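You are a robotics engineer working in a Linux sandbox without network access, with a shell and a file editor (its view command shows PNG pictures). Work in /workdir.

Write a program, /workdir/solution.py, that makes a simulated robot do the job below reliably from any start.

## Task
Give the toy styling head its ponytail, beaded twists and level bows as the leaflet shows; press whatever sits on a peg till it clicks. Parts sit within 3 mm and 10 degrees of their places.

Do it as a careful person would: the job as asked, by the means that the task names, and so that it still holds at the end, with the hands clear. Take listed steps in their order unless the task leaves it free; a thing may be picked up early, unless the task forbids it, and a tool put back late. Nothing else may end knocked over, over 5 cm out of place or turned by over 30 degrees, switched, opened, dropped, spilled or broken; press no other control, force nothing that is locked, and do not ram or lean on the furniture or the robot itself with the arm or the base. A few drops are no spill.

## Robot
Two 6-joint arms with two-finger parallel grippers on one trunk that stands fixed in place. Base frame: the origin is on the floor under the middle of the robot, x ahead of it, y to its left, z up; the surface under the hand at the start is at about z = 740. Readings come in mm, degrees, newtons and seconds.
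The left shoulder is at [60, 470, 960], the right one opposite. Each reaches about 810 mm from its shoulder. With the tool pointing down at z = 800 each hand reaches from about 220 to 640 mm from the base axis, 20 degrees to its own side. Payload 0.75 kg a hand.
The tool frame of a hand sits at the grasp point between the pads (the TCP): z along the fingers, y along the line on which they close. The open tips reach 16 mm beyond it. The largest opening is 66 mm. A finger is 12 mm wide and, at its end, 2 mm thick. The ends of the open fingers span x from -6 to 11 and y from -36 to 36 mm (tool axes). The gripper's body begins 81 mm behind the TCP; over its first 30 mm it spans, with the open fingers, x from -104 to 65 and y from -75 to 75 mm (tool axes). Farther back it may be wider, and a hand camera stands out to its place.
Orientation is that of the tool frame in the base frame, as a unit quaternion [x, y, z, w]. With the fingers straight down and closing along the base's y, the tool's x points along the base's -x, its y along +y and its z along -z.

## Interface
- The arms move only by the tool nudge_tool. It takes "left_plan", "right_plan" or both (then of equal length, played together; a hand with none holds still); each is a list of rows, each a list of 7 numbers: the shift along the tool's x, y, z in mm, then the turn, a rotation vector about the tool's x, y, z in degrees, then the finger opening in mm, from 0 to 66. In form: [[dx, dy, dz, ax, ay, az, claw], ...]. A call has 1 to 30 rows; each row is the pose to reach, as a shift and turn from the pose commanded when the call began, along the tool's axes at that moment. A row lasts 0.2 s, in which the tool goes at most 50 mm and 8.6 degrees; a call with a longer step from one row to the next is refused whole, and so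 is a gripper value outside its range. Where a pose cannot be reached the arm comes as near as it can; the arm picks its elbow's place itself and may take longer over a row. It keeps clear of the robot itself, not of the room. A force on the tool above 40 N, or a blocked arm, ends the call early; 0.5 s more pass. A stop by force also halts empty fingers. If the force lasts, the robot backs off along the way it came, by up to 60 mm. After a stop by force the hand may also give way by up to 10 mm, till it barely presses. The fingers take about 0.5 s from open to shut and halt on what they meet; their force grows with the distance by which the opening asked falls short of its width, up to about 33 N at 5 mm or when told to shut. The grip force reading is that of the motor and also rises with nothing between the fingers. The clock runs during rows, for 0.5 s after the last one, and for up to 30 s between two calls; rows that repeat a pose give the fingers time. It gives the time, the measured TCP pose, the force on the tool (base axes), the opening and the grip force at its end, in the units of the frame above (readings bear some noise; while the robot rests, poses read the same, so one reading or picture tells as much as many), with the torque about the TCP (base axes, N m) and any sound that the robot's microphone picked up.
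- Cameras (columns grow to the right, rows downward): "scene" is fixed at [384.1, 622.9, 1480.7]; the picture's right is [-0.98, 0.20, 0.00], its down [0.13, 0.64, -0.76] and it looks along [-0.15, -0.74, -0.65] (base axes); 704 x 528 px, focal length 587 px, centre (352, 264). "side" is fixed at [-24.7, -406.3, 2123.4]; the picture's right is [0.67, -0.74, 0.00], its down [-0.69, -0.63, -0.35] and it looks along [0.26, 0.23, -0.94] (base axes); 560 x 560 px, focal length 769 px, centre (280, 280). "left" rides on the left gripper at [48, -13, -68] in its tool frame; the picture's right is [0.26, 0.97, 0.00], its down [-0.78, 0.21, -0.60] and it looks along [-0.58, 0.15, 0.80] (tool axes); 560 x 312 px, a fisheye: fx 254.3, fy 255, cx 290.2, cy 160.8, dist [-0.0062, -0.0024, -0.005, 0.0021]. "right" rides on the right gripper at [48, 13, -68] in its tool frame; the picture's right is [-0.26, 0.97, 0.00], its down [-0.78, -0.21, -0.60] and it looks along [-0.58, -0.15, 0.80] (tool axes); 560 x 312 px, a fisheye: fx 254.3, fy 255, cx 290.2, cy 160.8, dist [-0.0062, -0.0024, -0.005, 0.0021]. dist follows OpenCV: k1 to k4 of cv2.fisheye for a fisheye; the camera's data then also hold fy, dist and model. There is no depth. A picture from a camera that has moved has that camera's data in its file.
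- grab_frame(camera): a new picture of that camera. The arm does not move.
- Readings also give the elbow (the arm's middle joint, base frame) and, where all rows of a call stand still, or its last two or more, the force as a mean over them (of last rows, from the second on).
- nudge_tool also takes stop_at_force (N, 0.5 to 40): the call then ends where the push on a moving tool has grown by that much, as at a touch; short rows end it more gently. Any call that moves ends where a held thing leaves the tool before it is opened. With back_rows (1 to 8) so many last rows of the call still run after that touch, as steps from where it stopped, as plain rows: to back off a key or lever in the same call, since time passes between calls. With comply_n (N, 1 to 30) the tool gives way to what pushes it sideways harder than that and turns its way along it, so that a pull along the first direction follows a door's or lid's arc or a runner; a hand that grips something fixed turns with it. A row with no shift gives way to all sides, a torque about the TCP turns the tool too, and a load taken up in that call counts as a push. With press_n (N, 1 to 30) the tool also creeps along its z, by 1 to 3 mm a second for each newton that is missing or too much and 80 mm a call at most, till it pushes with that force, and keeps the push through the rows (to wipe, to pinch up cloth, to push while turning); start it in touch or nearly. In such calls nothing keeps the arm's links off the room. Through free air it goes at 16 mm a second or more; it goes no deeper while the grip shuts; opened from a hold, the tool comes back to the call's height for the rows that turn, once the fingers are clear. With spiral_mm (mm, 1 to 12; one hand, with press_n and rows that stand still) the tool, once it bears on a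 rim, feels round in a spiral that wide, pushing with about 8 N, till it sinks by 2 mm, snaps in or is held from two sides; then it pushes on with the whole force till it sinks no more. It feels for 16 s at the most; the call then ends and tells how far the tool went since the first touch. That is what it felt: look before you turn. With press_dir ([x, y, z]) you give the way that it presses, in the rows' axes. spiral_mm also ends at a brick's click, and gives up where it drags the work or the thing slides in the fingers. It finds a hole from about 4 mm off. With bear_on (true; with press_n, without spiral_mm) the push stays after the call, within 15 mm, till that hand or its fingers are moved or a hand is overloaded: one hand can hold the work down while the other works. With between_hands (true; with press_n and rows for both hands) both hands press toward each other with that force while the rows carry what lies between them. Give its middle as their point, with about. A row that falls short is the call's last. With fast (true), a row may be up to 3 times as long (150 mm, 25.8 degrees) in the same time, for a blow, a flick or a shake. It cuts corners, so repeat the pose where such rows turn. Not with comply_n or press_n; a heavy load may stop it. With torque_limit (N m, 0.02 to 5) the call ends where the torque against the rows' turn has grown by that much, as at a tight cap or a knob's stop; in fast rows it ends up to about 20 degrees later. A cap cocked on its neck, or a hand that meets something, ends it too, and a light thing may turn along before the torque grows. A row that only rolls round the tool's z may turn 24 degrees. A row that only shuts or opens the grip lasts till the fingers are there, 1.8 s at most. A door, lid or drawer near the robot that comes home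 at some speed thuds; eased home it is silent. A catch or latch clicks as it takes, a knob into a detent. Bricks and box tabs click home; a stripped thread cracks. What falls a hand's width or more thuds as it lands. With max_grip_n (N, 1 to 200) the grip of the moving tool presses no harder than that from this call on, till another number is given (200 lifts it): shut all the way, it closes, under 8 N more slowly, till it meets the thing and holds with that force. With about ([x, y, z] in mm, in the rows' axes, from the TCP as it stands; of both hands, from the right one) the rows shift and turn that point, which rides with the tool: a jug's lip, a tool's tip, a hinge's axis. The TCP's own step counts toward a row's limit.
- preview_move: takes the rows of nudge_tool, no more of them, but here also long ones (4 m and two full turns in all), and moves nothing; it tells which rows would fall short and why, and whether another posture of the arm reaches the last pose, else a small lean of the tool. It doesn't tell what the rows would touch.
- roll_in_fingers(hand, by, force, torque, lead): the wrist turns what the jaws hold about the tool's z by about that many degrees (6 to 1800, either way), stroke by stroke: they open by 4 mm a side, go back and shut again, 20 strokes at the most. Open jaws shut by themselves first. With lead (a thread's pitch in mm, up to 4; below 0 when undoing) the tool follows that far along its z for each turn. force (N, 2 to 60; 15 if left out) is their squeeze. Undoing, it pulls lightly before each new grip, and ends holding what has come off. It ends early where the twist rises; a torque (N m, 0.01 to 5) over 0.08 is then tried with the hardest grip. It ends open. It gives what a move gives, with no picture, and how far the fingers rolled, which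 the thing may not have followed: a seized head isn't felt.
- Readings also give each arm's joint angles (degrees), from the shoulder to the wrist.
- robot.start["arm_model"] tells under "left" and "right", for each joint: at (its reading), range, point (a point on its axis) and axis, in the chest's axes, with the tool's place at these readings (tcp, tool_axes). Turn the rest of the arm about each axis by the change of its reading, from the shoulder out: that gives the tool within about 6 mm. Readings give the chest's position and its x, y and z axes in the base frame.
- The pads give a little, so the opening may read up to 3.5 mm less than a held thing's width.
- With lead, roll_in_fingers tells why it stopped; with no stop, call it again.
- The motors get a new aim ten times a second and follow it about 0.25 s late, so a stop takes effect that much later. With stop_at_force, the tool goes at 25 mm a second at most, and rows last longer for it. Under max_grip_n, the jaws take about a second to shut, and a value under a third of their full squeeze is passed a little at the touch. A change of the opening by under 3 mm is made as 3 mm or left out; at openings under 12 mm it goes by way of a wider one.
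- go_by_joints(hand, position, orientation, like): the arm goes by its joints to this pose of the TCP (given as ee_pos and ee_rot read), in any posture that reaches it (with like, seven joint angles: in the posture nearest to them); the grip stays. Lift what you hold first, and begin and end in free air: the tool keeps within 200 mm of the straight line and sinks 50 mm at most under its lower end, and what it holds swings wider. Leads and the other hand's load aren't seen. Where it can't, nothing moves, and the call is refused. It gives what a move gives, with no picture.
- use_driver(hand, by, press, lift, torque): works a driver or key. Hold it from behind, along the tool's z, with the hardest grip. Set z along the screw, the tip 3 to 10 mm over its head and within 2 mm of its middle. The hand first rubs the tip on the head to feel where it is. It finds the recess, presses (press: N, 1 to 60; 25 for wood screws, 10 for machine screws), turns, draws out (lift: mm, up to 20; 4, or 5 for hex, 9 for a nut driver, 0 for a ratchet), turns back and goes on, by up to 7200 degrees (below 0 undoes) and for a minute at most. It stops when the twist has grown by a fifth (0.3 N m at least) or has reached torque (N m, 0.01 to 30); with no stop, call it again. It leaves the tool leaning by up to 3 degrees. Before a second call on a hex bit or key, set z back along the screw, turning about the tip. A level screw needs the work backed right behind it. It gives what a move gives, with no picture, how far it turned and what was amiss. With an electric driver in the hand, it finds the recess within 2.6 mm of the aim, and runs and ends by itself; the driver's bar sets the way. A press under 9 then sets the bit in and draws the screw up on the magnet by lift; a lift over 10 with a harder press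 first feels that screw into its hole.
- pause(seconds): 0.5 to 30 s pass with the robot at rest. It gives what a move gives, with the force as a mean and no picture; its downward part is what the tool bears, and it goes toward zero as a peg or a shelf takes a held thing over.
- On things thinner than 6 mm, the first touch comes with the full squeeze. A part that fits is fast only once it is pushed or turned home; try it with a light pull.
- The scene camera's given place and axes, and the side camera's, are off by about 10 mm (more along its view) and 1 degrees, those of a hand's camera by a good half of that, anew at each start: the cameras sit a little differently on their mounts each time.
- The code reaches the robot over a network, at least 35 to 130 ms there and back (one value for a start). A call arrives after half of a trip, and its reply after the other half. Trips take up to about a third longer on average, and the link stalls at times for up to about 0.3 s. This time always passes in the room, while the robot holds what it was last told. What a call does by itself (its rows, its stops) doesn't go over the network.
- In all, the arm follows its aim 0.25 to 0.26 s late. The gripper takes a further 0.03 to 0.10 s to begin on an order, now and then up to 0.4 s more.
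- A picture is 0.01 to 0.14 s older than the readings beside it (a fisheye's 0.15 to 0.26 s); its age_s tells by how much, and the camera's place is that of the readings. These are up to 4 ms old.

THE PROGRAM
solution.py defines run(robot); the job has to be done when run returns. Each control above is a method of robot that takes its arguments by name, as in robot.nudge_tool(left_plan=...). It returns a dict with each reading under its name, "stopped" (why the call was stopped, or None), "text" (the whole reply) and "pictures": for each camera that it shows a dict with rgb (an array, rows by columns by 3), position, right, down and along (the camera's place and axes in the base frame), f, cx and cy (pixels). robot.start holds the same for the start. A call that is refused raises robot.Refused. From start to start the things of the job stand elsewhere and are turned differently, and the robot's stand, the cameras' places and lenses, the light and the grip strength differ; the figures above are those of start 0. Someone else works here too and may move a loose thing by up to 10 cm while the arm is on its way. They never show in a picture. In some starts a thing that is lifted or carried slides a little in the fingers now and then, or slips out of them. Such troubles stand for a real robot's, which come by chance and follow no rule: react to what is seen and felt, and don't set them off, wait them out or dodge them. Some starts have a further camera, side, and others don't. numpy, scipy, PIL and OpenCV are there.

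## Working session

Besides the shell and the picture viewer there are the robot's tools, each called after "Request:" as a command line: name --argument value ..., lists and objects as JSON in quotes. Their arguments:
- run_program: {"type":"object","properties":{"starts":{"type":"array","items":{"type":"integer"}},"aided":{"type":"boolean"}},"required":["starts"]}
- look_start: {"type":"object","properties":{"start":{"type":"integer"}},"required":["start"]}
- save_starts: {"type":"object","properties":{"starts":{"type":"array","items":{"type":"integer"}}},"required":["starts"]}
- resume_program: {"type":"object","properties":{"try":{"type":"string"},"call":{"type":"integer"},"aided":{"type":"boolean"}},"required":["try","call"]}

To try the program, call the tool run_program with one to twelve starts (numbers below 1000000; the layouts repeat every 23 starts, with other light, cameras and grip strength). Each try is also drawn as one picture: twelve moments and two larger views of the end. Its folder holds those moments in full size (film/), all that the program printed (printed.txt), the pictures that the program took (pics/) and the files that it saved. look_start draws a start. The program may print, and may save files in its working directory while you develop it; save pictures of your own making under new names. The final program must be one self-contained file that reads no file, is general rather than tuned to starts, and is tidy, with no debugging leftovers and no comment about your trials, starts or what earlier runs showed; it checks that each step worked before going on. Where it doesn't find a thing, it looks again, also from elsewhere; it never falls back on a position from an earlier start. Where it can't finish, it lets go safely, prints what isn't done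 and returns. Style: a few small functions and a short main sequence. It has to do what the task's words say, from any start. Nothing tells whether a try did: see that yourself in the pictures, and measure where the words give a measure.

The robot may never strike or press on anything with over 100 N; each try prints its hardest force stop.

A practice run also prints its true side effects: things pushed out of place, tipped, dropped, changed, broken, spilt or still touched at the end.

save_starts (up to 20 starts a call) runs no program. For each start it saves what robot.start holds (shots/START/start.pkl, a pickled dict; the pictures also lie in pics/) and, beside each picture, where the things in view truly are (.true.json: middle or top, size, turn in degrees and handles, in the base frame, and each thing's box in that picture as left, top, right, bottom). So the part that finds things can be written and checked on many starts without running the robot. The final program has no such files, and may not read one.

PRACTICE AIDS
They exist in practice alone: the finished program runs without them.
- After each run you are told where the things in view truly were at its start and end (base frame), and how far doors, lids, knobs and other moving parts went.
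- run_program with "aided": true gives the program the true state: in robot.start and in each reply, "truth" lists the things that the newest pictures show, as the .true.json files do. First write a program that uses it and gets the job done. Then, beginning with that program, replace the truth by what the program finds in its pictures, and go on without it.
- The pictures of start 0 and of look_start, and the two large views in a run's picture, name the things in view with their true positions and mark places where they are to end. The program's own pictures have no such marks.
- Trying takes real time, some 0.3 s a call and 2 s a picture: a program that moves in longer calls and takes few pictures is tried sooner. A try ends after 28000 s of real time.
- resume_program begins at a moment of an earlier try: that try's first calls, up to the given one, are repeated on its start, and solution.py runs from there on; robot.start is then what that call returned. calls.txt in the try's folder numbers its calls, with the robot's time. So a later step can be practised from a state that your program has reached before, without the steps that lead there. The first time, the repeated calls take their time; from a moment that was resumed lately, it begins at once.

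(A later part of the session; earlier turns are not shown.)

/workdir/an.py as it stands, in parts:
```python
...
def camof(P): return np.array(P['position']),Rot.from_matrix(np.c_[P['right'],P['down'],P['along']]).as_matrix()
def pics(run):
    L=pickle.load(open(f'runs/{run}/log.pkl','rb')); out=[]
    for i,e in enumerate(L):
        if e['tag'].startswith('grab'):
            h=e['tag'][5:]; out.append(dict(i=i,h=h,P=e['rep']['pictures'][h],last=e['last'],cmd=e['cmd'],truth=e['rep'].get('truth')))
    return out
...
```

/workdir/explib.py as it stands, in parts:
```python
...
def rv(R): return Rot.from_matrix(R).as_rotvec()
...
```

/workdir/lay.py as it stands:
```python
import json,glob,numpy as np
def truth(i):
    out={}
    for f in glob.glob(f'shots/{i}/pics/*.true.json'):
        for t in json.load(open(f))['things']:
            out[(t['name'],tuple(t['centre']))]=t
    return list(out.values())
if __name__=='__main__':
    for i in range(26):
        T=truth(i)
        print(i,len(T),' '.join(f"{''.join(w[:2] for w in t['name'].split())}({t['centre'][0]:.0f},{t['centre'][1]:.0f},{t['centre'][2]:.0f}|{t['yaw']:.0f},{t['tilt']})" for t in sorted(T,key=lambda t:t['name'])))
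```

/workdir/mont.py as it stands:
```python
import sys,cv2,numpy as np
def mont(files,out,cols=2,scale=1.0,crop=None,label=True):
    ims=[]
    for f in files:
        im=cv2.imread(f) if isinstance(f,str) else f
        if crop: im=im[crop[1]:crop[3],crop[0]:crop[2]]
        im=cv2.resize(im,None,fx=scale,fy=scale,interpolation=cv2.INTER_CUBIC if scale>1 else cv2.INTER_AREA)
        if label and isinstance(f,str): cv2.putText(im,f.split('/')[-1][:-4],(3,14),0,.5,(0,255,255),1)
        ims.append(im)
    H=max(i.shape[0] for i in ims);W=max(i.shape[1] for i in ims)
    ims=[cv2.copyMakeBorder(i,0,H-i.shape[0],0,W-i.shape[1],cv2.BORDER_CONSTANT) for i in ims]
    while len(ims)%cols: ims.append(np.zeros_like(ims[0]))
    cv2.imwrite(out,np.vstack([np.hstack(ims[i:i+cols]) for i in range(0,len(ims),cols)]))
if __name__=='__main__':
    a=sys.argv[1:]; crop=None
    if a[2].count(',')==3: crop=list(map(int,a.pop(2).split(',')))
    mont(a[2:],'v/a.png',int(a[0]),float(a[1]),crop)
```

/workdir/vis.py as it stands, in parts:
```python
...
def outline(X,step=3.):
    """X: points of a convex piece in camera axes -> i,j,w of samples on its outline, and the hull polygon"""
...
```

View /workdir/v/a.png

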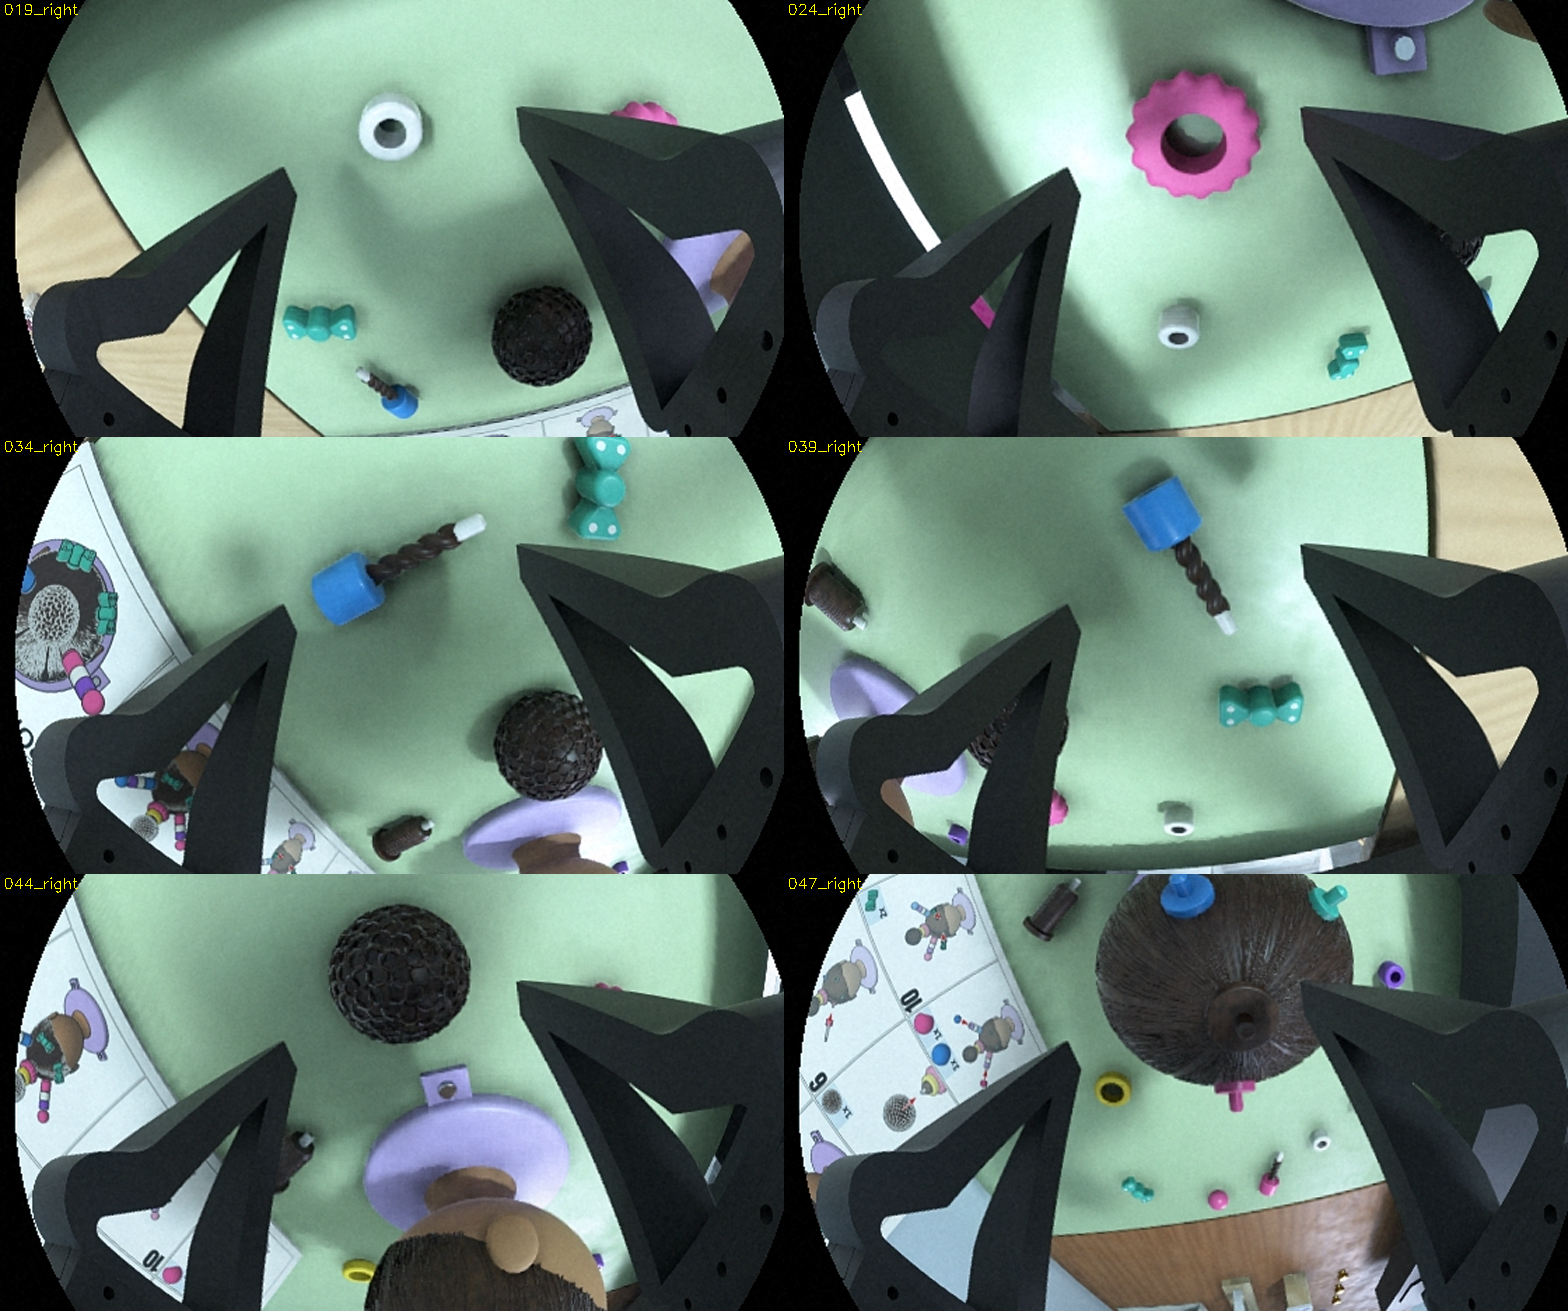

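```bash
cd /workdir; cat > t1.py <<'E'
from an import *
np.set_printoptions(suppress=True,linewidth=200,precision=3)
V=pics('005_start0')
print({k:v for k,v in V[3]['P'].items() if k!='rgb'})
print(V[3]['last'])
for v in V[:14]:
    h=v['h'];l=v['last'];R=Rot.from_quat(l[h+'_ee_rot']).as_matrix();c,Rc=camof(v['P'])
    print(h,R.T@(c-l[h+'_ee_pos']),np.degrees(rv(R.T@Rc)))
E
python3 t1.py; grep -n "move" runs/005_start0/printed.txt | tail -62 | cut -c1-125
```

```text
{'position': array([ 359.6, -101.5, 1075.4]), 'right': array([-0.598, -0.801, -0.01 ]), 'down': array([-0.8  ,  0.596,  0.064]), 'along': array([-0.046,  0.046, -0.998]), 'f': 254.3, 'cx': 290.2, 'cy': 160.8, 'fy': 255.0, 'dist': array([-0.006, -0.002, -0.005,  0.002]), 'model': 'fisheye', 'age_s': 0.16}
{'stopped': None, 'text': "t: 18.2\nleft_ee_pos: [251.2, 327.5, 1096.0]\nleft_ee_rot: [0.002, 1.0, 0.003, -0.005]\nleft_contact_force: [5.5, -4.4, 3.1]\nleft_ft_torque: [-0.19, -0.14, -0.01]\nleft_finger_gap: 66.0\nleft_grip_force: 0.0\nleft_joint angles: [36.5, -22.0, 0.0, 105.2, 0.2, 97.5, 36.3]\nleft_elbow: [14.1, 504.0, 1259.9]\nright_ee_pos: [356.7, -98.8, 991.8]\nright_ee_rot: [0.941, -0.183, 0.258, 0.119]\nright_contact_force: [5.9, 14.2, 1.4]\nright_ft_torque: [-0.21, 0.01, -0.13]\nright_finger_gap: 66.0\nright_grip_force: 0.0\nright_joint angles: [64.4, 26.1, 0.0, 72.3, -32.4, 88.4, -90.8]\nright_elbow: [140.0, -302.8, 1203.0]\nright joints allow a turn about the tool's z of: [260.0, -80.0]\nchest position: [-0.0, -0.1, 960.1]\nchest axes: [[1.0, 0.0, 0.0], [0.0, 1.0, 0.0], [0.0, 0.0, 1.0]]", 't': 18.2, 'left_ee_pos': [251.2, 327.5, 1096.0], 'left_ee_rot': [0.002, 1.0, 0.003, -0.005], 'left_contact_force': [5.5, -4.4, 3.1], 'left_ft_torque': [-0.19, -0.14, -0.01], 'left_finger_gap': 66.0, 'left_grip_force':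 0.0, 'left_joint angles': [36.5, -22.0, 0.0, 105.2, 0.2, 97.5, 36.3], 'left_elbow': [14.1, 504.0, 1259.9], 'right_ee_pos': [356.7, -98.8, 991.8], 'right_ee_rot': [0.941, -0.183, 0.258, 0.119], 'right_contact_force': [5.9, 14.2, 1.4], 'right_ft_torque': [-0.21, 0.01, -0.13], 'right_finger_gap': 66.0, 'right_grip_force': 0.0, 'right_joint angles': [64.4, 26.1, 0.0, 72.3, -32.4, 88.4, -90.8], 'right_elbow': [140.0, -302.8, 1203.0], "right joints allow a turn about the tool's z of": [260.0, -80.0], 'chest position': [-0.0, -0.1, 960.1], 'chest axes': [[1.0, 0.0, 0.0], [0.0, 1.0, 0.0], [0.0, 0.0, 1.0]]}
right [ 47.175  12.343 -68.191] [-25.676 -33.362 100.809]
right [ 47.106  12.329 -67.937] [-25.572 -33.318 100.81 ]
right [ 46.977  12.199 -68.307] [-25.671 -33.263 100.878]
right [ 47.331  12.097 -67.957] [-25.761 -33.399 100.825]
right [ 47.43   12.598 -67.736] [-25.633 -33.414 100.774]
right [ 47.128  12.227 -68.096] [-25.688 -33.479 100.83 ]
right [ 47.428  11.887 -68.193] [-25.801 -33.45  100.882]
right [ 47.3    11.926 -67.965] [-25.77  -33.413 100.848]
right [ 47.257  12.317 -68.012] [-25.716 -33.275 100.873]
right [ 47.068  12.086 -68.044] [-25.665 -33.244 100.795]
right [ 47.262  11.934 -67.755] [-25.717 -33.349 100.893]
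right [ 47.162  12.15  -67.928] [-25.66  -33.351 100.845]
right [ 47.189  12.064 -68.152] [-25.654 -33.231 100.825]
right [ 46.949  12.393 -67.854] [-25.642 -33.305 100.902]
116:146 move left [318.  -1. 940.] err [-3.4  0.5 -3.4] [ 0.6  0.2 -0.1] F [-1.4, -0.2, 3.7] gap 66.0 0.1 stop None []
117:148 move left [ 290.   17. 1028.] err [ -0.8   1.6 -19.8] [2.1 0.6 0. ] F [1.4, -0.4, -5.6] gap 66.0 0.1 stop None []
119:150 move left [352. -43. 951.] err [-2.8  0.3 -4.4] [ 0.8  0.4 -0.3] F [0.9, -0.7, 4.7] gap 66.0 0.0 stop None []
120:152 move left [ 327.  -32. 1042.] err [  1.7   0.4 -24.8] [2.5 0.9 0. ] F [1.0, -3.2, -5.3] gap 66.0 0.0 stop None []
122:154 move left [324. -85. 934.] err [ -1.6   4.6 -10.3] [1.2 0.4 0.1] F [-3.0, 11.1, 2.2] gap 66.0 0.0 stop None []
123:156 move left [ 285.  -69. 1010.] err [  0.2  -1.4 -21.1] [ 1.6  0.3 -0. ] F [2.9, -14.0, -1.6] gap 66.0 0.0 stop None []
125:158 move left [426. -14. 923.] err [-2.5  3.2 -9.4] [ 1.   0.8 -0.2] F [-7.6, 6.8, 2.4] gap 66.0 0.0 stop None []
126:160 move left [427.  31. 995.] err [  0.9  -1.2 -19.9] [1.3 1.2 0.1] F [10.0, -8.3, -3.5] gap 66.0 0.0 stop None []
129:164 move right [ 382. -120. 1000.] err [-3.  -2.7 -7.7] [-1.1  1.   0.2] F [-7.6, -8.4, -2.2] gap 66.0 0.1 stop None []
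130:165 move right [ 383. -120. 1000.] err [-3.  -1.2 -7.2] [-1.   0.8  0.2] F [-9.7, -9.9, -3.6] gap 66.0 0.0 stop None []
131:166 move right [ 384. -120. 1000.] err [-4.  -1.1 -7.7] [-1.   0.8  0.2] F [-9.7, -8.9, -4.1] gap 66.0 0.0 stop None []
132:167 move right [ 386. -120. 1000.] err [-3.5 -1.  -7.7] [-1.   0.8  0.2] F [-8.9, -10.6, -3.5] gap 66.0 0.0 stop None []
133:168 move right [ 388. -120. 1000.] err [-3.  -0.9 -8.3] [-0.9  0.7  0.2] F [-9.8, -9.3, -4.2] gap 66.0 0.1 stop None []
134:169 move right [ 389. -120. 1000.] err [-3.8 -0.4 -7.5] [-0.9  0.7  0.2] F [-10.0, -9.7, -3.8] gap 66.0 0.1 stop None []
135:170 move right [ 390. -120. 1000.] err [-3.1 -0.3 -7.9] [-1.   0.7  0.2] F [-10.0, -10.6, -4.3] gap 66.0 0.1 stop None []
136:171 move right [ 392. -120. 1000.] err [-2.9 -1.2 -7.8] [-1.   0.7  0.2] F [-10.5, -10.9, -5.3] gap 66.0 0.0 stop None []
137:172 move right [ 390. -120. 1000.] err [-1.4 -1.2 -7.8] [-1.   0.7  0.2] F [0.2, 0.9, 1.3] gap 66.0 0.0 stop None []
138:173 move right [ 389. -120. 1000.] err [ 0.2 -1.2 -7.8] [-0.9  0.7  0.2] F [4.2, 2.6, 4.2] gap 66.0 0.1 stop None []
139:174 move right [ 388. -120. 1000.] err [ 0.8 -0.9 -8.6] [-1.   0.8  0.1] F [6.5, 6.0, 3.1] gap 66.0 0.2 stop None []
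140:175 move right [ 386. -120. 1000.] err [  0.8  -0.7 -10.1] [-1.3  0.9  0.1] F [6.4, 7.4, 2.6] gap 66.0 0.0 stop None []
141:176 move right [ 384. -120. 1000.] err [  1.4  -0.7 -11. ] [-1.3  1.   0.1] F [9.2, 8.1, 3.0] gap 66.0 0.0 stop None []
142:177 move right [ 383. -120. 1000.] err [  1.7  -0.4 -12.7] [-1.4  1.3  0.1] F [9.5, 9.7, 3.9] gap 66.0 0.1 stop None []
143:178 move right [ 382. -120. 1000.] err [  1.7  -0.4 -14.4] [-1.6  1.3  0.1] F [10.8, 10.7, 2.5] gap 66.0 0.1 stop None []
144:179 move right [ 380. -120. 1000.] err [  1.9  -0.3 -16.3] [-1.6  1.4  0.1] F [11.9, 12.6, 2.3] gap 66.0 0.1 stop None []
145:180 move right [ 378. -120. 1000.] err [  2.1  -1.4 -15.8] [-1.5  1.3  0. ] F [12.4, 12.8, 2.9] gap 66.0 0.0 stop None []
146:181 move right [ 377. -120. 1000.] err [  2.1  -1.5 -15.2] [-1.5  1.3  0. ] F [12.1, 13.5, 2.3] gap 66.0 0.1 stop None []
147:182 move right [ 377. -118. 1000.] err [  0.8  -2.2 -15.6] [-1.5  1.3  0. ] F [3.1, 2.6, -1.7] gap 66.0 0.1 stop None []
148:183 move right [ 377. -117. 1000.] err [  0.3  -2.8 -14.8] [-1.4  1.1  0. ] F [-2.6, -3.4, -4.6] gap 66.0 0.0 stop None [
149:184 move right [ 377. -116. 1000.] err [  0.   -3.4 -13.7] [-1.3  1.1  0. ] F [-3.7, -4.7, -5.7] gap 66.0 0.0 stop None [
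150:185 move right [ 377. -114. 1000.] err [ -0.4  -3.  -11.5] [-1.1  1.   0. ] F [-5.6, -6.0, -5.1] gap 66.0 0.1 stop None [
151:186 move right [ 377. -112. 1000.] err [ 0.2 -3.7 -9.7] [-0.9  0.8  0. ] F [-8.1, -10.0, -3.6] gap 66.0 0.2 stop None []
152:187 move right [ 377. -111. 1000.] err [ 0.2 -3.4 -7.6] [-0.7  0.6  0. ] F [-9.4, -10.9, -4.6] gap 66.0 0.0 stop None []
153:188 move right [ 377. -110. 1000.] err [-0.7 -2.7 -7.5] [-0.7  0.6  0.1] F [-10.1, -11.0, -4.1] gap 66.0 0.1 stop None []
154:189 move right [ 377. -108. 1000.] err [ 0.1 -2.8 -8.1] [-0.8  0.7  0.1] F [-10.0, -11.2, -3.7] gap 66.0 0.1 stop None []
155:190 move right [ 377. -110. 1000.] err [ 0.  -1.2 -8.1] [-0.8  0.7  0.1] F [-3.7, -3.5, -1.7] gap 66.0 0.0 stop None []
156:191 move right [ 377. -111. 1000.] err [-0.4  0.  -8.5] [-0.9  0.7  0.1] F [5.4, 7.1, 3.1] gap 66.0 0.1 stop None []
157:192 move right [ 377. -112. 1000.] err [-0.8  0.9 -9.9] [-1.   0.9  0.1] F [6.6, 8.2, 2.9] gap 66.0 0.1 stop None []
158:193 move right [ 377. -114. 1000.] err [ -0.7   1.  -12.4] [-1.3  1.   0.2] F [7.9, 9.4, 2.8] gap 66.0 0.0 stop None []
159:194 move right [ 377. -116. 1000.] err [ -0.5   0.9 -14.5] [-1.4  1.1  0.1] F [10.4, 12.1, 2.7] gap 66.0 0.1 stop None []
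160:195 move right [ 377. -117. 1000.] err [ -0.7   1.8 -15.9] [-1.5  1.3  0.1] F [10.5, 12.7, 2.3] gap 66.0 0.1 stop None []
161:196 move right [ 377. -118. 1000.] err [ -0.6   0.9 -15.9] [-1.5  1.3  0.1] F [11.6, 13.0, 2.3] gap 66.0 0.2 stop None []
162:197 move right [ 377. -120. 1000.] err [ -1.    1.3 -15.2] [-1.5  1.3  0.1] F [11.6, 13.4, 2.4] gap 66.0 0.1 stop None []
163:198 move right [ 377. -122. 1000.] err [ -0.3   1.1 -15.4] [-1.5  1.3  0.1] F [11.3, 12.6, 2.8] gap 66.0 0.1 stop None []
164:199 move right [ 377. -123. 1000.] err [ -1.    1.1 -14.8] [-1.5  1.3  0.1] F [11.7, 12.8, 2.4] gap 66.0 0.0 stop None []
165:200 move right [ 377. -123. 1002.] err [ -0.6   0.7 -16.4] [-1.5  1.3  0.1] F [5.7, 6.5, -1.1] gap 66.0 0.1 stop None []
166:201 move right [ 377. -123. 1003.] err [ -0.8   0.3 -17.8] [-1.6  1.4  0.1] F [4.0, 5.2, -3.8] gap 66.0 0.1 stop None []
167:202 move right [ 377. -123. 1004.] err [ -1.4  -0.2 -18.7] [-1.6  1.4  0.1] F [4.8, 4.8, -1.9] gap 66.0 0.1 stop None []
168:203 move right [ 377. -123. 1006.] err [ -1.8  -0.7 -19.9] [-1.8  1.6  0.1] F [1.4, 0.6, -6.3] gap 66.0 0.1 stop None []
169:204 move right [ 377. -123. 1008.] err [ -1.3  -0.4 -19.1] [-1.8  1.6  0.1] F [-0.1, -0.2, -5.4] gap 66.0 0.1 stop None [
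170:205 move right [ 377. -123. 1009.] err [ -1.7  -0.6 -20.1] [-1.8  1.6  0.1] F [-0.2, 1.2, -6.0] gap 66.0 0.1 stop None []
171:206 move right [ 377. -123. 1010.] err [ -1.7  -0.4 -20.2] [-1.8  1.6  0.1] F [1.7, 1.7, -5.7] gap 66.0 0.0 stop None []
172:207 move right [ 377. -123. 1012.] err [ -1.1  -0.1 -19.1] [-1.7  1.5  0.1] F [0.7, -0.8, -6.2] gap 66.0 0.1 stop None []
173:208 move right [ 377. -123. 1010.] err [ -1.1  -0.1 -17.6] [-1.7  1.5  0.1] F [5.3, 5.5, -2.5] gap 66.0 0.0 stop None []
174:209 move right [ 377. -123. 1009.] err [ -0.7   0.3 -16.2] [-1.6  1.4  0.1] F [10.3, 11.2, 1.1] gap 66.0 0.0 stop None []
175:210 move right [ 377. -123. 1008.] err [ -0.4   0.6 -15.2] [-1.5  1.3  0.1] F [10.6, 12.7, 2.4] gap 66.0 0.1 stop None []
176:211 move right [ 377. -123. 1006.] err [ -0.3   0.8 -14.2] [-1.4  1.3  0.1] F [11.2, 12.5, 3.3] gap 66.0 0.0 stop None []
177:212 move right [ 377. -123. 1004.] err [ -0.1   1.  -13.7] [-1.4  1.3  0.1] F [9.4, 11.2, 2.7] gap 66.0 0.1 stop None []
178:213 move right [ 377. -123. 1003.] err [ -0.8   0.2 -15.2] [-1.5  1.3  0.1] F [9.1, 11.4, 0.8] gap 66.0 0.0 stop None []
179:214 move right [ 377. -123. 1002.] err [ -0.4   0.4 -14.6] [-1.4  1.1  0.1] F [10.5, 12.2, 2.9] gap 66.0 0.2 stop None []
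180:215 move right [ 377. -123. 1000.] err [ -0.5   0.9 -14. ] [-1.3  1.1  0.1] F [9.6, 11.6, 2.8] gap 66.0 0.1 stop None []
181:216 move right [ 377. -123.  998.] err [ -0.4   1.  -12.9] [-1.3  1.1  0.1] F [9.5, 10.6, 2.3] gap 66.0 0.1 stop None []
182:217 move right [ 377. -123.  997.] err [ -0.7   0.7 -13.8] [-1.4  1.1  0.1] F [10.2, 11.9, 2.7] gap 66.0 0.1 stop None []
```

```bash
cd /workdir; python3 mont.py 3 0.9 shots/20/pics/000_left.png shots/20/pics/000_right.png shots/3/pics/000_left.png shots/16/pics/000_right.png shots/21/pics/000_left.png shots/13/pics/000_right.png shots/20/pics/000_scene.png shots/18/pics/000_scene.png shots/3/pics/000_scene.png
```

```text
(no output)
```

View /workdir/v/a.png

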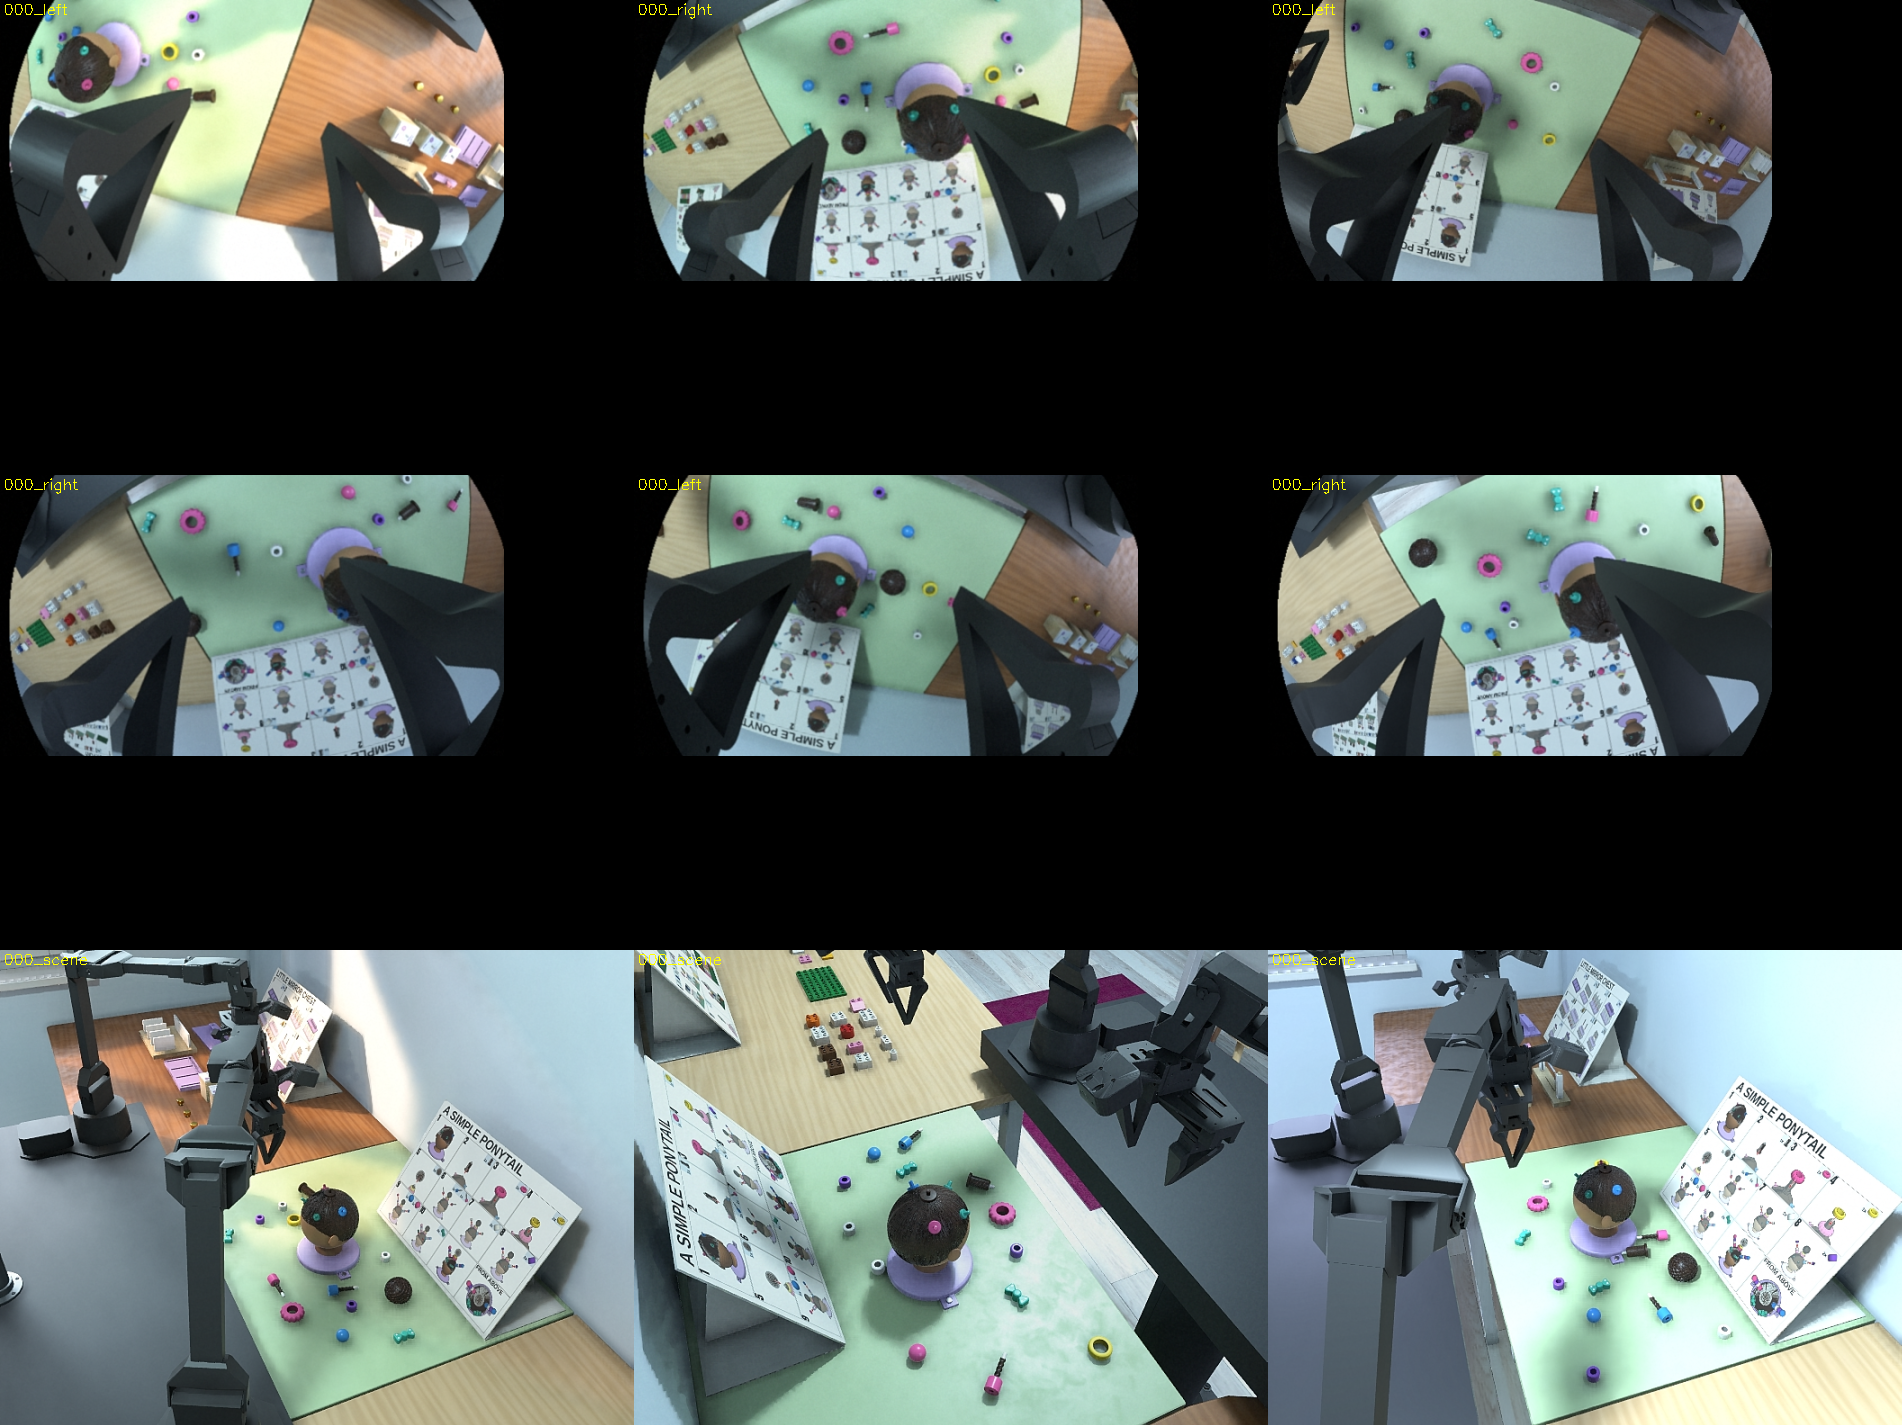

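```bash
mkdir -p /workdir/src; cd /workdir/src
cat > a_geom.py <<'E'
"""Dress the toy styling head as its leaflet shows.

The hand cameras find the head and the parts by their outlines. One Kalman filter keeps their poses
together with the errors of the arms, so that a held part can be lined up with its pin by sight.
Poses are 4 x 4 matrices; lengths are in mm, angles in degrees.
"""
from itertools import product
from typing import NamedTuple

import cv2
import numpy as np
from scipy.spatial.transform import Rotation

TABLE = 740.0
UP = np.array([0.0, 0.0, 1.0])
RAD = np.pi / 180
inv = np.linalg.inv
norm = np.linalg.norm


class Stuck(Exception):
    """A step could not be finished."""


# ---------------------------------------------------------------- poses

def unit(v):
    return np.asarray(v, float) / (norm(v, axis=-1, keepdims=True) + 1e-12)


def shift(x=0.0, y=0.0, z=0.0):
    poses = np.tile(np.eye(4), np.broadcast(x, y, z).shape + (1, 1))
    poses[..., 0, 3], poses[..., 1, 3], poses[..., 2, 3] = x, y, z
    return poses


def turn(axis, angle):
    j, k = {'x': (1, 2), 'y': (2, 0), 'z': (0, 1)}[axis]
    cos, sin = np.cos(np.radians(angle)), np.sin(np.radians(angle))
    poses = np.tile(np.eye(4), np.shape(angle) + (1, 1))
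    poses[..., j, j], poses[..., j, k], poses[..., k, j], poses[..., k, k] = cos, -sin, sin, cos
    return poses


def frame(origin, z, x):
    """The pose at origin with this z axis, and its x axis as near to x as can be."""
    z = unit(z)
    y = unit(np.cross(z, x))
    return np.r_[np.c_[np.cross(y, z), y, z, origin], [[0, 0, 0, 1]]]


def to_pose(vector):
    pose = shift(*vector[:3])
    pose[:3, :3] = Rotation.from_rotvec(vector[3:], degrees=True).as_matrix()
    return pose


def to_vector(pose):
    return np.r_[pose[:3, 3], Rotation.from_matrix(pose[:3, :3]).as_rotvec(degrees=True)]


def apply(pose, points):
    return points @ np.swapaxes(pose[..., :3, :3], -1, -2) + pose[..., None, :3, 3]


def adjoint(pose):
    """Carries a small shift and turn from the pose's own axes to those it is given in."""
    axes = pose[:3, :3]
    return np.block([[axes, RAD * np.cross(pose[:3, 3], axes.T).T], [np.zeros((3, 3)), axes]])


# ---------------------------------------------------------------- arm kinematics

SIDES = {'left': -1, 'right': 1}
LOWEST = np.array([-30, -60, 32, -168, 15, -170])
HIGHEST = np.array([120, 66, 165, 168, 121, 170])


def links(side, q):
    """The frames after each joint, and that of the tool, for joint angles q."""
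    q = np.moveaxis(q, -1, 0)
    frames = [shift(60, -470 * side, 960) @ turn('z', side * q[0])]
    for move in (turn('y', q[1]), shift(60, 0, 300) @ turn('y', q[2]), shift(z=300) @ turn('z', side * q[3]),
                 turn('y', q[4]), turn('z', side * q[5]), shift(z=199.7)):
        frames.append(frames[-1] @ move)
    return frames


def forward(side, q):
    return links(side, q)[-1]


def jacobian(side, q):
    """How the tool moves, in its own axes, for a degree of each joint."""
    *frames, tool = links(side, q)
    return np.array([adjoint(inv(tool) @ link)[:, column] * sign for link, column, sign
                     in zip(frames, (5, 4, 4, 5, 4, 5), (side, 1, 1, side, 1, side))]).T


def inverse(side, tool):
    """Joint angles for a tool pose; the elbow is straight where the pose is out of reach."""
    x, y, z = np.moveaxis(tool[..., :3, 3] - 199.7 * tool[..., :3, 2] - [60, -470 * side, 960], -1, 0)
    upper, crank = np.hypot(60, 300), np.arctan2(60, 300)
    bend = np.arccos(np.clip((x * x + y * y + z * z - upper ** 2 - 300 ** 2) / (600 * upper), -1, 1))
    lean = np.arctan2(np.hypot(x, y), z) - np.arctan2(300 * np.sin(bend), upper + 300 * np.cos(bend))
    swing = np.arctan2(y, x)
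    wrist = turn('y', -(lean + bend) / RAD) @ turn('z', -swing / RAD) @ tool
    return np.stack([side * swing, lean - crank, bend + crank,
                     side * np.arctan2(wrist[..., 1, 2], wrist[..., 0, 2]),
                     np.arccos(np.clip(wrist[..., 2, 2], -1, 1)),
                     side * np.arctan2(wrist[..., 2, 1], -wrist[..., 2, 0])], -1) / RAD


def gravity(side, q):
    """The torque of the arm's own weight on each joint, N m."""
    *frames, tool = links(side, q)
    masses = [(1, 0.9, frames[1] @ [30, 0, 150, 1]), (2, 0.9, frames[2] @ [0, 0, 150, 1]),
              (4, 0.3, tool @ [0, 0, -133, 1]), (5, 0.6, tool @ [-20, 0, -100, 1])]
    axes = [link[:3, column] * sign for link, column, sign
            in zip(frames, (2, 1, 1, 2, 1, 2), (side, 1, 1, side, 1, side))]
    return np.array([sum(mass * np.cross(UP, at[:3] - frames[j][:3, 3]) @ axes[j]
                         for link, mass, at in masses if link >= j) for j in range(6)]) * 9.81e-3
E
cat > b_shapes.py <<'E'
# ---------------------------------------------------------------- shapes

def lathe(profile, sides=40):
    around = np.arange(sides) * 2 * np.pi / sides
    return np.concatenate([np.c_[r * np.cos(around), r * np.sin(around), np.full(sides, z)] for z, r in profile])


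def drum(radius, bottom, top, edge=0.5, sides=40):
    arc = [(edge * (1 - np.sin(a)), radius - edge * (1 - np.cos(a))) for a in np.linspace(0, np.pi / 2, 4)]
    return lathe([(bottom + z, r) for z, r in arc] + [(top - z, r) for z, r in arc], sides)


def ball(radius, height, sides=40):
    """A ball with its middle at this height, cut off at z = 0."""
    arc = np.linspace(-np.arcsin(min(height / radius, 1)), np.pi / 2, sides // 2 + 1)
    return lathe([(height + radius * np.sin(a), radius * np.cos(a)) for a in arc], sides)


class Shape(NamedTuple):
    """A part, with its origin at the mouth of its hole and z along the hole."""
    pieces: list                    # convex pieces: (colour, points)
    spheres: list                   # the room it takes up: (x, y, z, radius)
    width: float = 0.0              # between the fingers
    grip: float = 0.0               # height at which it is held
    rest: np.ndarray = np.eye(4)    # how it lies on the mat
    round: bool = True              # whether any turn about z is as good as another

    @property
    def lies(self):
        return self.rest[2, 2] < 0.5


def bead(colour):
    return Shape([(colour, drum(10, 0, 15.3, 2.4))], [(0, 0, 7.6, 11)], 20, 8.5)


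def bobble(colour):
    return Shape([(colour, ball(12.06, 9.4))], [(0, 0, 9.4, 12)], 24, 9.4)


def hoop(colour, radius, height, edge):
    spheres = [(*p, height / 2 + 1) for p in lathe([(height / 2, radius - height / 2)], 8)]
    return Shape([(colour, drum(radius, 0, height, edge))], spheres, 2 * radius, height / 2 + 1)


def twist(colour):
    pieces = [(colour, drum(10.2, 0, 18.2, 1.7)), ('dark', drum(3.9, 18.2, 50.2)), ('white', drum(2.56, 50.2, 59.8))]
    spheres = [(0, 0, 9, 12)] + [(0, 0, z, 5) for z in (24, 32, 40, 48, 56)]
    return Shape(pieces, spheres, 20.4, 10.5, shift(-20, 0, 10.2) @ turn('y', 90))


def stem():
    pieces = [('dark', drum(9.7, 0, 40.2, 3.9)), ('dark', drum(13, 0, 4.7)), ('white', drum(2.5, 40.2, 47.6))]
    spheres = [(0, 0, 6, 14), (0, 0, 20, 11), (0, 0, 32, 11), (0, 0, 44, 4)]
    return Shape(pieces, spheres, 19.4, 22, shift(-20, 0, 12.95) @ turn('y', 95))


def bow():
    wing = np.concatenate([drum(3.6, 0, 12, 1, 16) + [x, y, 0] for x, y in ((4.9, 15.4), (-4.9, 15.4), (0.5, 5), (-0.5, 5))])
    pieces = [('green', drum(6.3, 0, 15.4, 1.5)), ('green', wing), ('green', wing * [1, -1, 1])]
    return Shape(pieces, [(0, y, 7, 9) for y in (-12, 0, 12)], 38, 7, round=False)


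def peg(x, z, azimuth, elevation, distance):
    """The seat of a peg on the head: z along the pin, y level."""
    return shift(x, 0, z) @ turn('z', azimuth) @ turn('y', 90 - elevation) @ shift(z=distance)


CROWN = shift(0.4, 0, 163.2)
PINK_PEG, BLUE_PEG = (peg(1.6, 105.7, azimuth, 40.5, 56.7) for azimuth in (80.9, -80.9))
LEFT_PEG, RIGHT_PEG = (peg(-5.7, 103, azimuth, 33.9, 56.45) for azimuth in (141.9, -141.9))


def styling_head():
    """The head, with its origin on the table and its face toward -x."""
    pieces = [('dark', (ball(1, 1, 64) - UP) * [61.6, 56.7, 64.5] + [0.5, 0, 96.1]),
              ('lilac', drum(67.3, -4, 11, 4, 64)), (None, drum(22, 10, 60))]
    spheres = [(0, 0, 96, 61.5), (0, 0, 25, 30), (-58, 0, 80, 10)] + [(*p, 9) for p in lathe([(4, 59)], 24)]
    for side in (1, -1):
        pieces += [(None, ball(14, 88, 12) + [0, 50 * side, 0]), (None, drum(14, 0, 5, sides=8) + [0, 68 * side, 0])]
        spheres += [(0, 50 * side, 88, 14), (0, 72 * side, 0, 12)]
    for colour, seat, radius in (('dark', CROWN, 11.9), ('pink', PINK_PEG, 8.9), ('blue', BLUE_PEG, 8.9),
                                 ('green', LEFT_PEG, 6.9), ('green', RIGHT_PEG, 6.9)):
        pieces += [(colour, apply(seat, drum(radius, -3.8, 0))), (colour, apply(seat, drum(2.9, 0, 8.2, 0.8)))]
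        spheres.append((*(seat @ [0, 0, 3, 1])[:3], 6))
    return Shape(pieces, spheres, round=False)


SHAPES = {'head': styling_head(), 'stem': stem(), 'bow': bow(),
          'scrunchie': hoop('pink', 22.5, 14.6, 5.6), 'ring': hoop('yellow', 16.65, 12, 3.2),
          'puff': Shape([('dark', ball(27, 20))], [(0, 0, 20, 27)], 54, 20),
          'pink twist': twist('pink'), 'blue twist': twist('blue'),
          'white bead': bead('white'), 'purple bead': bead('purple'),
          'pink bobble': bobble('pink'), 'blue bobble': bobble('blue')}


class Step(NamedTuple):
    part: str
    onto: str
    seat: np.ndarray    # the part's place on what carries it
    travel: float       # from the tip of the pin down to the seat
    clicks: bool


LEAFLET = [Step('stem', 'head', CROWN, 8.2, True),
           Step('scrunchie', 'stem', shift(z=4.7), 42.9, False),
           Step('ring', 'stem', shift(z=19.3), 28.3, False),
           Step('puff', 'stem', shift(z=40.2), 7.4, True),
           Step('pink twist', 'head', PINK_PEG, 8.2, True),
           Step('blue twist', 'head', BLUE_PEG, 8.2, True),
           Step('white bead', 'pink twist', shift(z=18.2), 41.6, False),
           Step('white bead', 'blue twist', shift(z=18.2), 41.6, False),
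           Step('purple bead', 'pink twist', shift(z=33.5), 26.3, False),
           Step('purple bead', 'blue twist', shift(z=33.5), 26.3, False),
           Step('pink bobble', 'pink twist', shift(z=50.2), 9.6, True),
           Step('blue bobble', 'blue twist', shift(z=50.2), 9.6, True),
           Step('bow', 'head', LEFT_PEG, 8.2, True),
           Step('bow', 'head', RIGHT_PEG, 8.2, True)]


def corners(x, y, z):
    return np.array(list(product(x, y, z)), float)


def finger_pieces(gap):
    """The two fingers in the tool's frame: the tips, whose outline is exact, and what hides the view behind them."""
    tip = np.r_[corners((-2.22, 7.62), (-0.13, 1.77), [16]), corners((-14.65, 15.11), (3.13, 16.53), [-20])]
    rear = [np.r_[corners((-9.5, 15.5), (-0.6, 17), [-16]), corners((-19, 10), (-0.6, 14), [-62])],
            np.r_[corners((5, 15.5), (6, 17), [-16]), corners((5, 24), (12, 32), [-50])],
            apply(shift(17, 0, -56) @ turn('x', -90), lathe([(5.5, 11.5), (32, 11.5)], 12))]
    return [(colour, (points + [0, gap / 2, 0]) * [1, side, 1])
            for side in (1, -1) for colour, points in [('dark', tip)] + [(None, points) for points in rear]]


def camera_mount(side):
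    return frame([47, 12 * side, -67.5], [-0.5768, -0.153 * side, 0.8024], [-0.2565 * side, 0.9665, 0])
E
cat > c_vision.py <<'E'
# ---------------------------------------------------------------- pictures

HUES = {'blue': (211, 20, 0.36), 'green': (176, 18, 0.38), 'pink': (322, 28, 0.24),     # hue, its spread,
        'purple': (259, 20, 0.36), 'yellow': (59, 17, 0.38), 'lilac': (253, 28, 0.13)}  # least saturation
CONTRAST = np.array([[0.25, 0.25, 0.25], [0.7, -0.7, 0], [-0.4, -0.4, 0.8]], np.float32)


def ramp(value, zero, one):
    return np.clip((value - zero) / (one - zero), 0, 1)


def colour_maps(rgb):
    """For each colour, how surely each pixel has it."""
    smooth = cv2.GaussianBlur(rgb.astype(np.float32), (0, 0), 0.7)
    hue, saturation, value = cv2.split(cv2.cvtColor(smooth, cv2.COLOR_RGB2HSV))
    red, green, blue = cv2.split(smooth)
    maps = {name: ramp(abs((hue - middle + 180) % 360 - 180), spread + 4, spread - 4)
            * ramp(saturation, least - 0.05, least + 0.05) * ramp(value * saturation, 14, 26)
            for name, (middle, spread, least) in HUES.items()}
    greenness = (green - (red + blue) / 2) / (green + 10)
    bright = float(np.percentile(value, 80))
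    maps['mat'] = ramp(greenness, 0.07, 0.11) * ramp(value, 45, 70) * (1 - maps['green'])
    maps['dark'] = ramp(value, 0.62 * bright, 0.5 * bright) * (1 - maps['mat']) * ramp(value * saturation, 45, 30)
    maps['white'] = ramp(greenness, 0.11, 0.07) * ramp(value, 0.45 * bright, 0.6 * bright) * ramp(saturation, 0.27, 0.2)
    return maps


def sample(image, pixels):
    return cv2.remap(image, pixels.astype(np.float32), None, cv2.INTER_LINEAR, borderMode=cv2.BORDER_REPLICATE)


class Picture:
    """A picture of a hand's fisheye camera."""

    def __init__(self, shot):
        self.maps = colour_maps(shot['rgb'])
        self.contrast = shot['rgb'].astype(np.float32) @ CONTRAST.T
        self.size = np.array(shot['rgb'].shape[1::-1])
        self.focal, self.centre = np.array([shot['f'], shot['fy']]), np.array([shot['cx'], shot['cy']])
        self.lens = np.r_[shot['dist'][::-1], 1]

    def project(self, points):
        aside = norm(points[..., :2], axis=-1, keepdims=True) + 1e-9
        angle = np.arctan2(aside, points[..., 2:])
        return self.centre + self.focal * points[..., :2] / aside * angle * np.polyval(self.lens, angle ** 2)

    def slope(self, points):
        """How the pixels of these points move with them: n x 2 x 3."""
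        return np.stack([self.project(points + d) - self.project(points - d) for d in np.eye(3) / 20], -1) * 10

    def ray(self, pixel):
        aside = (pixel - self.centre) / self.focal
        angle = norm(aside) / np.polyval(self.lens, norm(aside) ** 2)
        return np.r_[np.sin(angle) * unit(aside), np.cos(angle)]

    def shows(self, pixels, border=5):
        inside = ((pixels > border) & (pixels < self.size - 1 - border)).all(-1)
        return inside & (norm(pixels - self.centre, axis=-1) < 267 - border)


class Outline(NamedTuple):
    """Points on the outline of one piece."""
    colour: str
    points: np.ndarray      # in the camera's frame
    pixels: np.ndarray
    normals: np.ndarray     # outward, in the picture
    probe: float            # how many pixels to either side the colour is looked for

    def only(self, keep):
        return self._replace(points=self.points[keep], pixels=self.pixels[keep], normals=self.normals[keep])


def outline_of(picture, colour, points):
    """The whole outline of a convex piece, given in the camera's frame; None if it is out of sight."""
    middle = points.mean(0)
    facing = points @ frame(middle, middle, [1, 0.01, 0.02])[:3, :3]
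    if middle[2] < 10 or facing[:, 2].min() < 2:
        return None
    flat = (facing[:, :2] / facing[:, 2:] * picture.focal).astype(np.float32)
    hull = cv2.convexHull(flat, returnPoints=False)[:, 0]
    hull = np.r_[hull, hull[0]]
    along = np.r_[0, np.cumsum(norm(np.diff(flat[hull], axis=0), axis=1))]
    stops = np.linspace(0, along[-1], int(np.clip(along[-1] / 3, 12, 120)), endpoint=False)
    rim = np.stack([np.interp(stops, along, c) for c in points[hull].T], 1)
    pixels = picture.project(rim)
    normals = unit(np.roll(pixels, -1, 0) - np.roll(pixels, 1, 0))[:, ::-1] * [1, -1]
    thickness = 4 * cv2.contourArea(flat[hull]) / along[-1]
    return Outline(colour, rim, pixels, normals, np.clip(thickness / 8, 1.5, 5))


def fill(image, outline, value):
    cv2.fillPoly(image, [np.round(outline.pixels * 16).astype(np.int32)], value, shift=4)


def visible_parts(picture, outlines, hidden):
    """Cuts each outline down to where no nearer piece hides it and another colour lies beside it."""
    order = np.argsort([-norm(o.points, axis=1).mean() for o in outlines])
    ranks = np.zeros(picture.size[::-1], np.int32)
    for rank, k in enumerate(order, 1):
        fill(ranks, outlines[k], rank)
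    ranks[hidden > 0] = len(order) + 1
    colours = np.array([''] + [outlines[k].colour or '' for k in order] + [''])
    cut = list(outlines)
    for rank, k in enumerate(order, 1):
        o = outlines[k]
        across = o.pixels + o.normals * np.array([-2.5, -1.5, 1.5, 3.5])[:, None, None]
        found = ranks[tuple(np.clip(np.round(across).astype(int), 0, picture.size - 1).T[::-1])]
        alike = colours[found] == o.colour
        keep = (alike & (found <= rank))[:, :2].all(1) & (~alike & (found < rank))[:, 2:].all(1)
        cut[k] = o.only(keep & picture.shows(o.pixels))
    return cut


def best_shift(picture, outlines, spread):
    """The shift, within this covariance, at which the outlines fit the colours best, and that fit (0 to 1)."""
    steps = 1.5 * np.arange(-32, 33)
    shifts = np.stack(np.meshgrid(steps, steps), -1).reshape(-1, 2)
    surprise = np.einsum('ni,ij,nj->n', shifts, inv(spread + np.eye(2)), shifts) / 12
    shifts, surprise = shifts[surprise < 1], surprise[surprise < 1]
    fit = 0
    for o in outlines:
        at, colour = o.pixels + shifts[:, None], picture.maps[o.colour]
        fit += np.maximum(sample(colour, at - o.probe * o.normals) - sample(colour, at + o.probe * o.normals), 0).sum(1)
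    fit /= sum(len(o.pixels) for o in outlines)
    best = np.argmax(fit - 0.15 * surprise)
    return shifts[best], fit[best]


def find_edges(picture, outline, offset, reach):
    """How far along its normal the true edge lies from each outline point, and where one was found at all."""
    steps = np.arange(-reach - 4, reach + 4.01, 0.5)
    lines = outline.pixels[:, None] + offset + outline.normals[:, None] * steps[:, None]
    beside = [lines + k * outline.normals[:, None, ::-1] * [1, -1] for k in (-1, 0, 1)]
    colour, contrast = (sum(sample(image, at) for at in beside) / 3
                        for image in (picture.maps[outline.colour], picture.contrast))
    total, k, rows = np.cumsum(colour, 1), np.arange(8, len(steps) - 8), np.arange(len(lines))
    drop = (total[:, k - 2] - total[:, k - 7] - total[:, k + 6] + total[:, k + 1]) / 5
    best = np.argmax(drop - 0.25 * abs(steps[k]) / max(reach, 3), 1)
    edge = steps[k[best]]
    for _ in range(2):
        middle = np.clip(np.round((edge - steps[0]) * 2).astype(int), 6, len(steps) - 7)
        window = contrast[rows[:, None], middle[:, None] + np.arange(-6, 7)]
        outer = window[:, -3:].mean(1, keepdims=True)
        change = window[:, :3].mean(1, keepdims=True) - outer
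        strength = (change ** 2).sum(2) + 1e-6
        inside = np.clip(((window[:, 2:-2] - outer) * change).sum(2) / strength, -0.1, 1.1)
        edge = steps[middle] + (inside.sum(1) - 4.5) / 2
    found = (drop[rows, best] > 0.55) & (strength[:, 0] > 18 ** 2) & (abs(edge) <= reach + 0.5)
    return edge + outline.normals @ offset, found


def blobs(picture, colour, hidden):
    """The middle and the area of each patch of this colour."""
    mask = cv2.morphologyEx(((picture.maps[colour] > 0.5) & (hidden == 0)).astype(np.uint8), cv2.MORPH_OPEN, np.ones((2, 2)))
    contours, _ = cv2.findContours(mask, cv2.RETR_LIST, cv2.CHAIN_APPROX_SIMPLE)
    moments = [cv2.moments(c) for c in contours if cv2.contourArea(c, True) < -25]
    return [(np.array([m['m10'], m['m01']]) / m['m00'] - 0.5, m['m00']) for m in moments]
E
```

```text
(no output)
```

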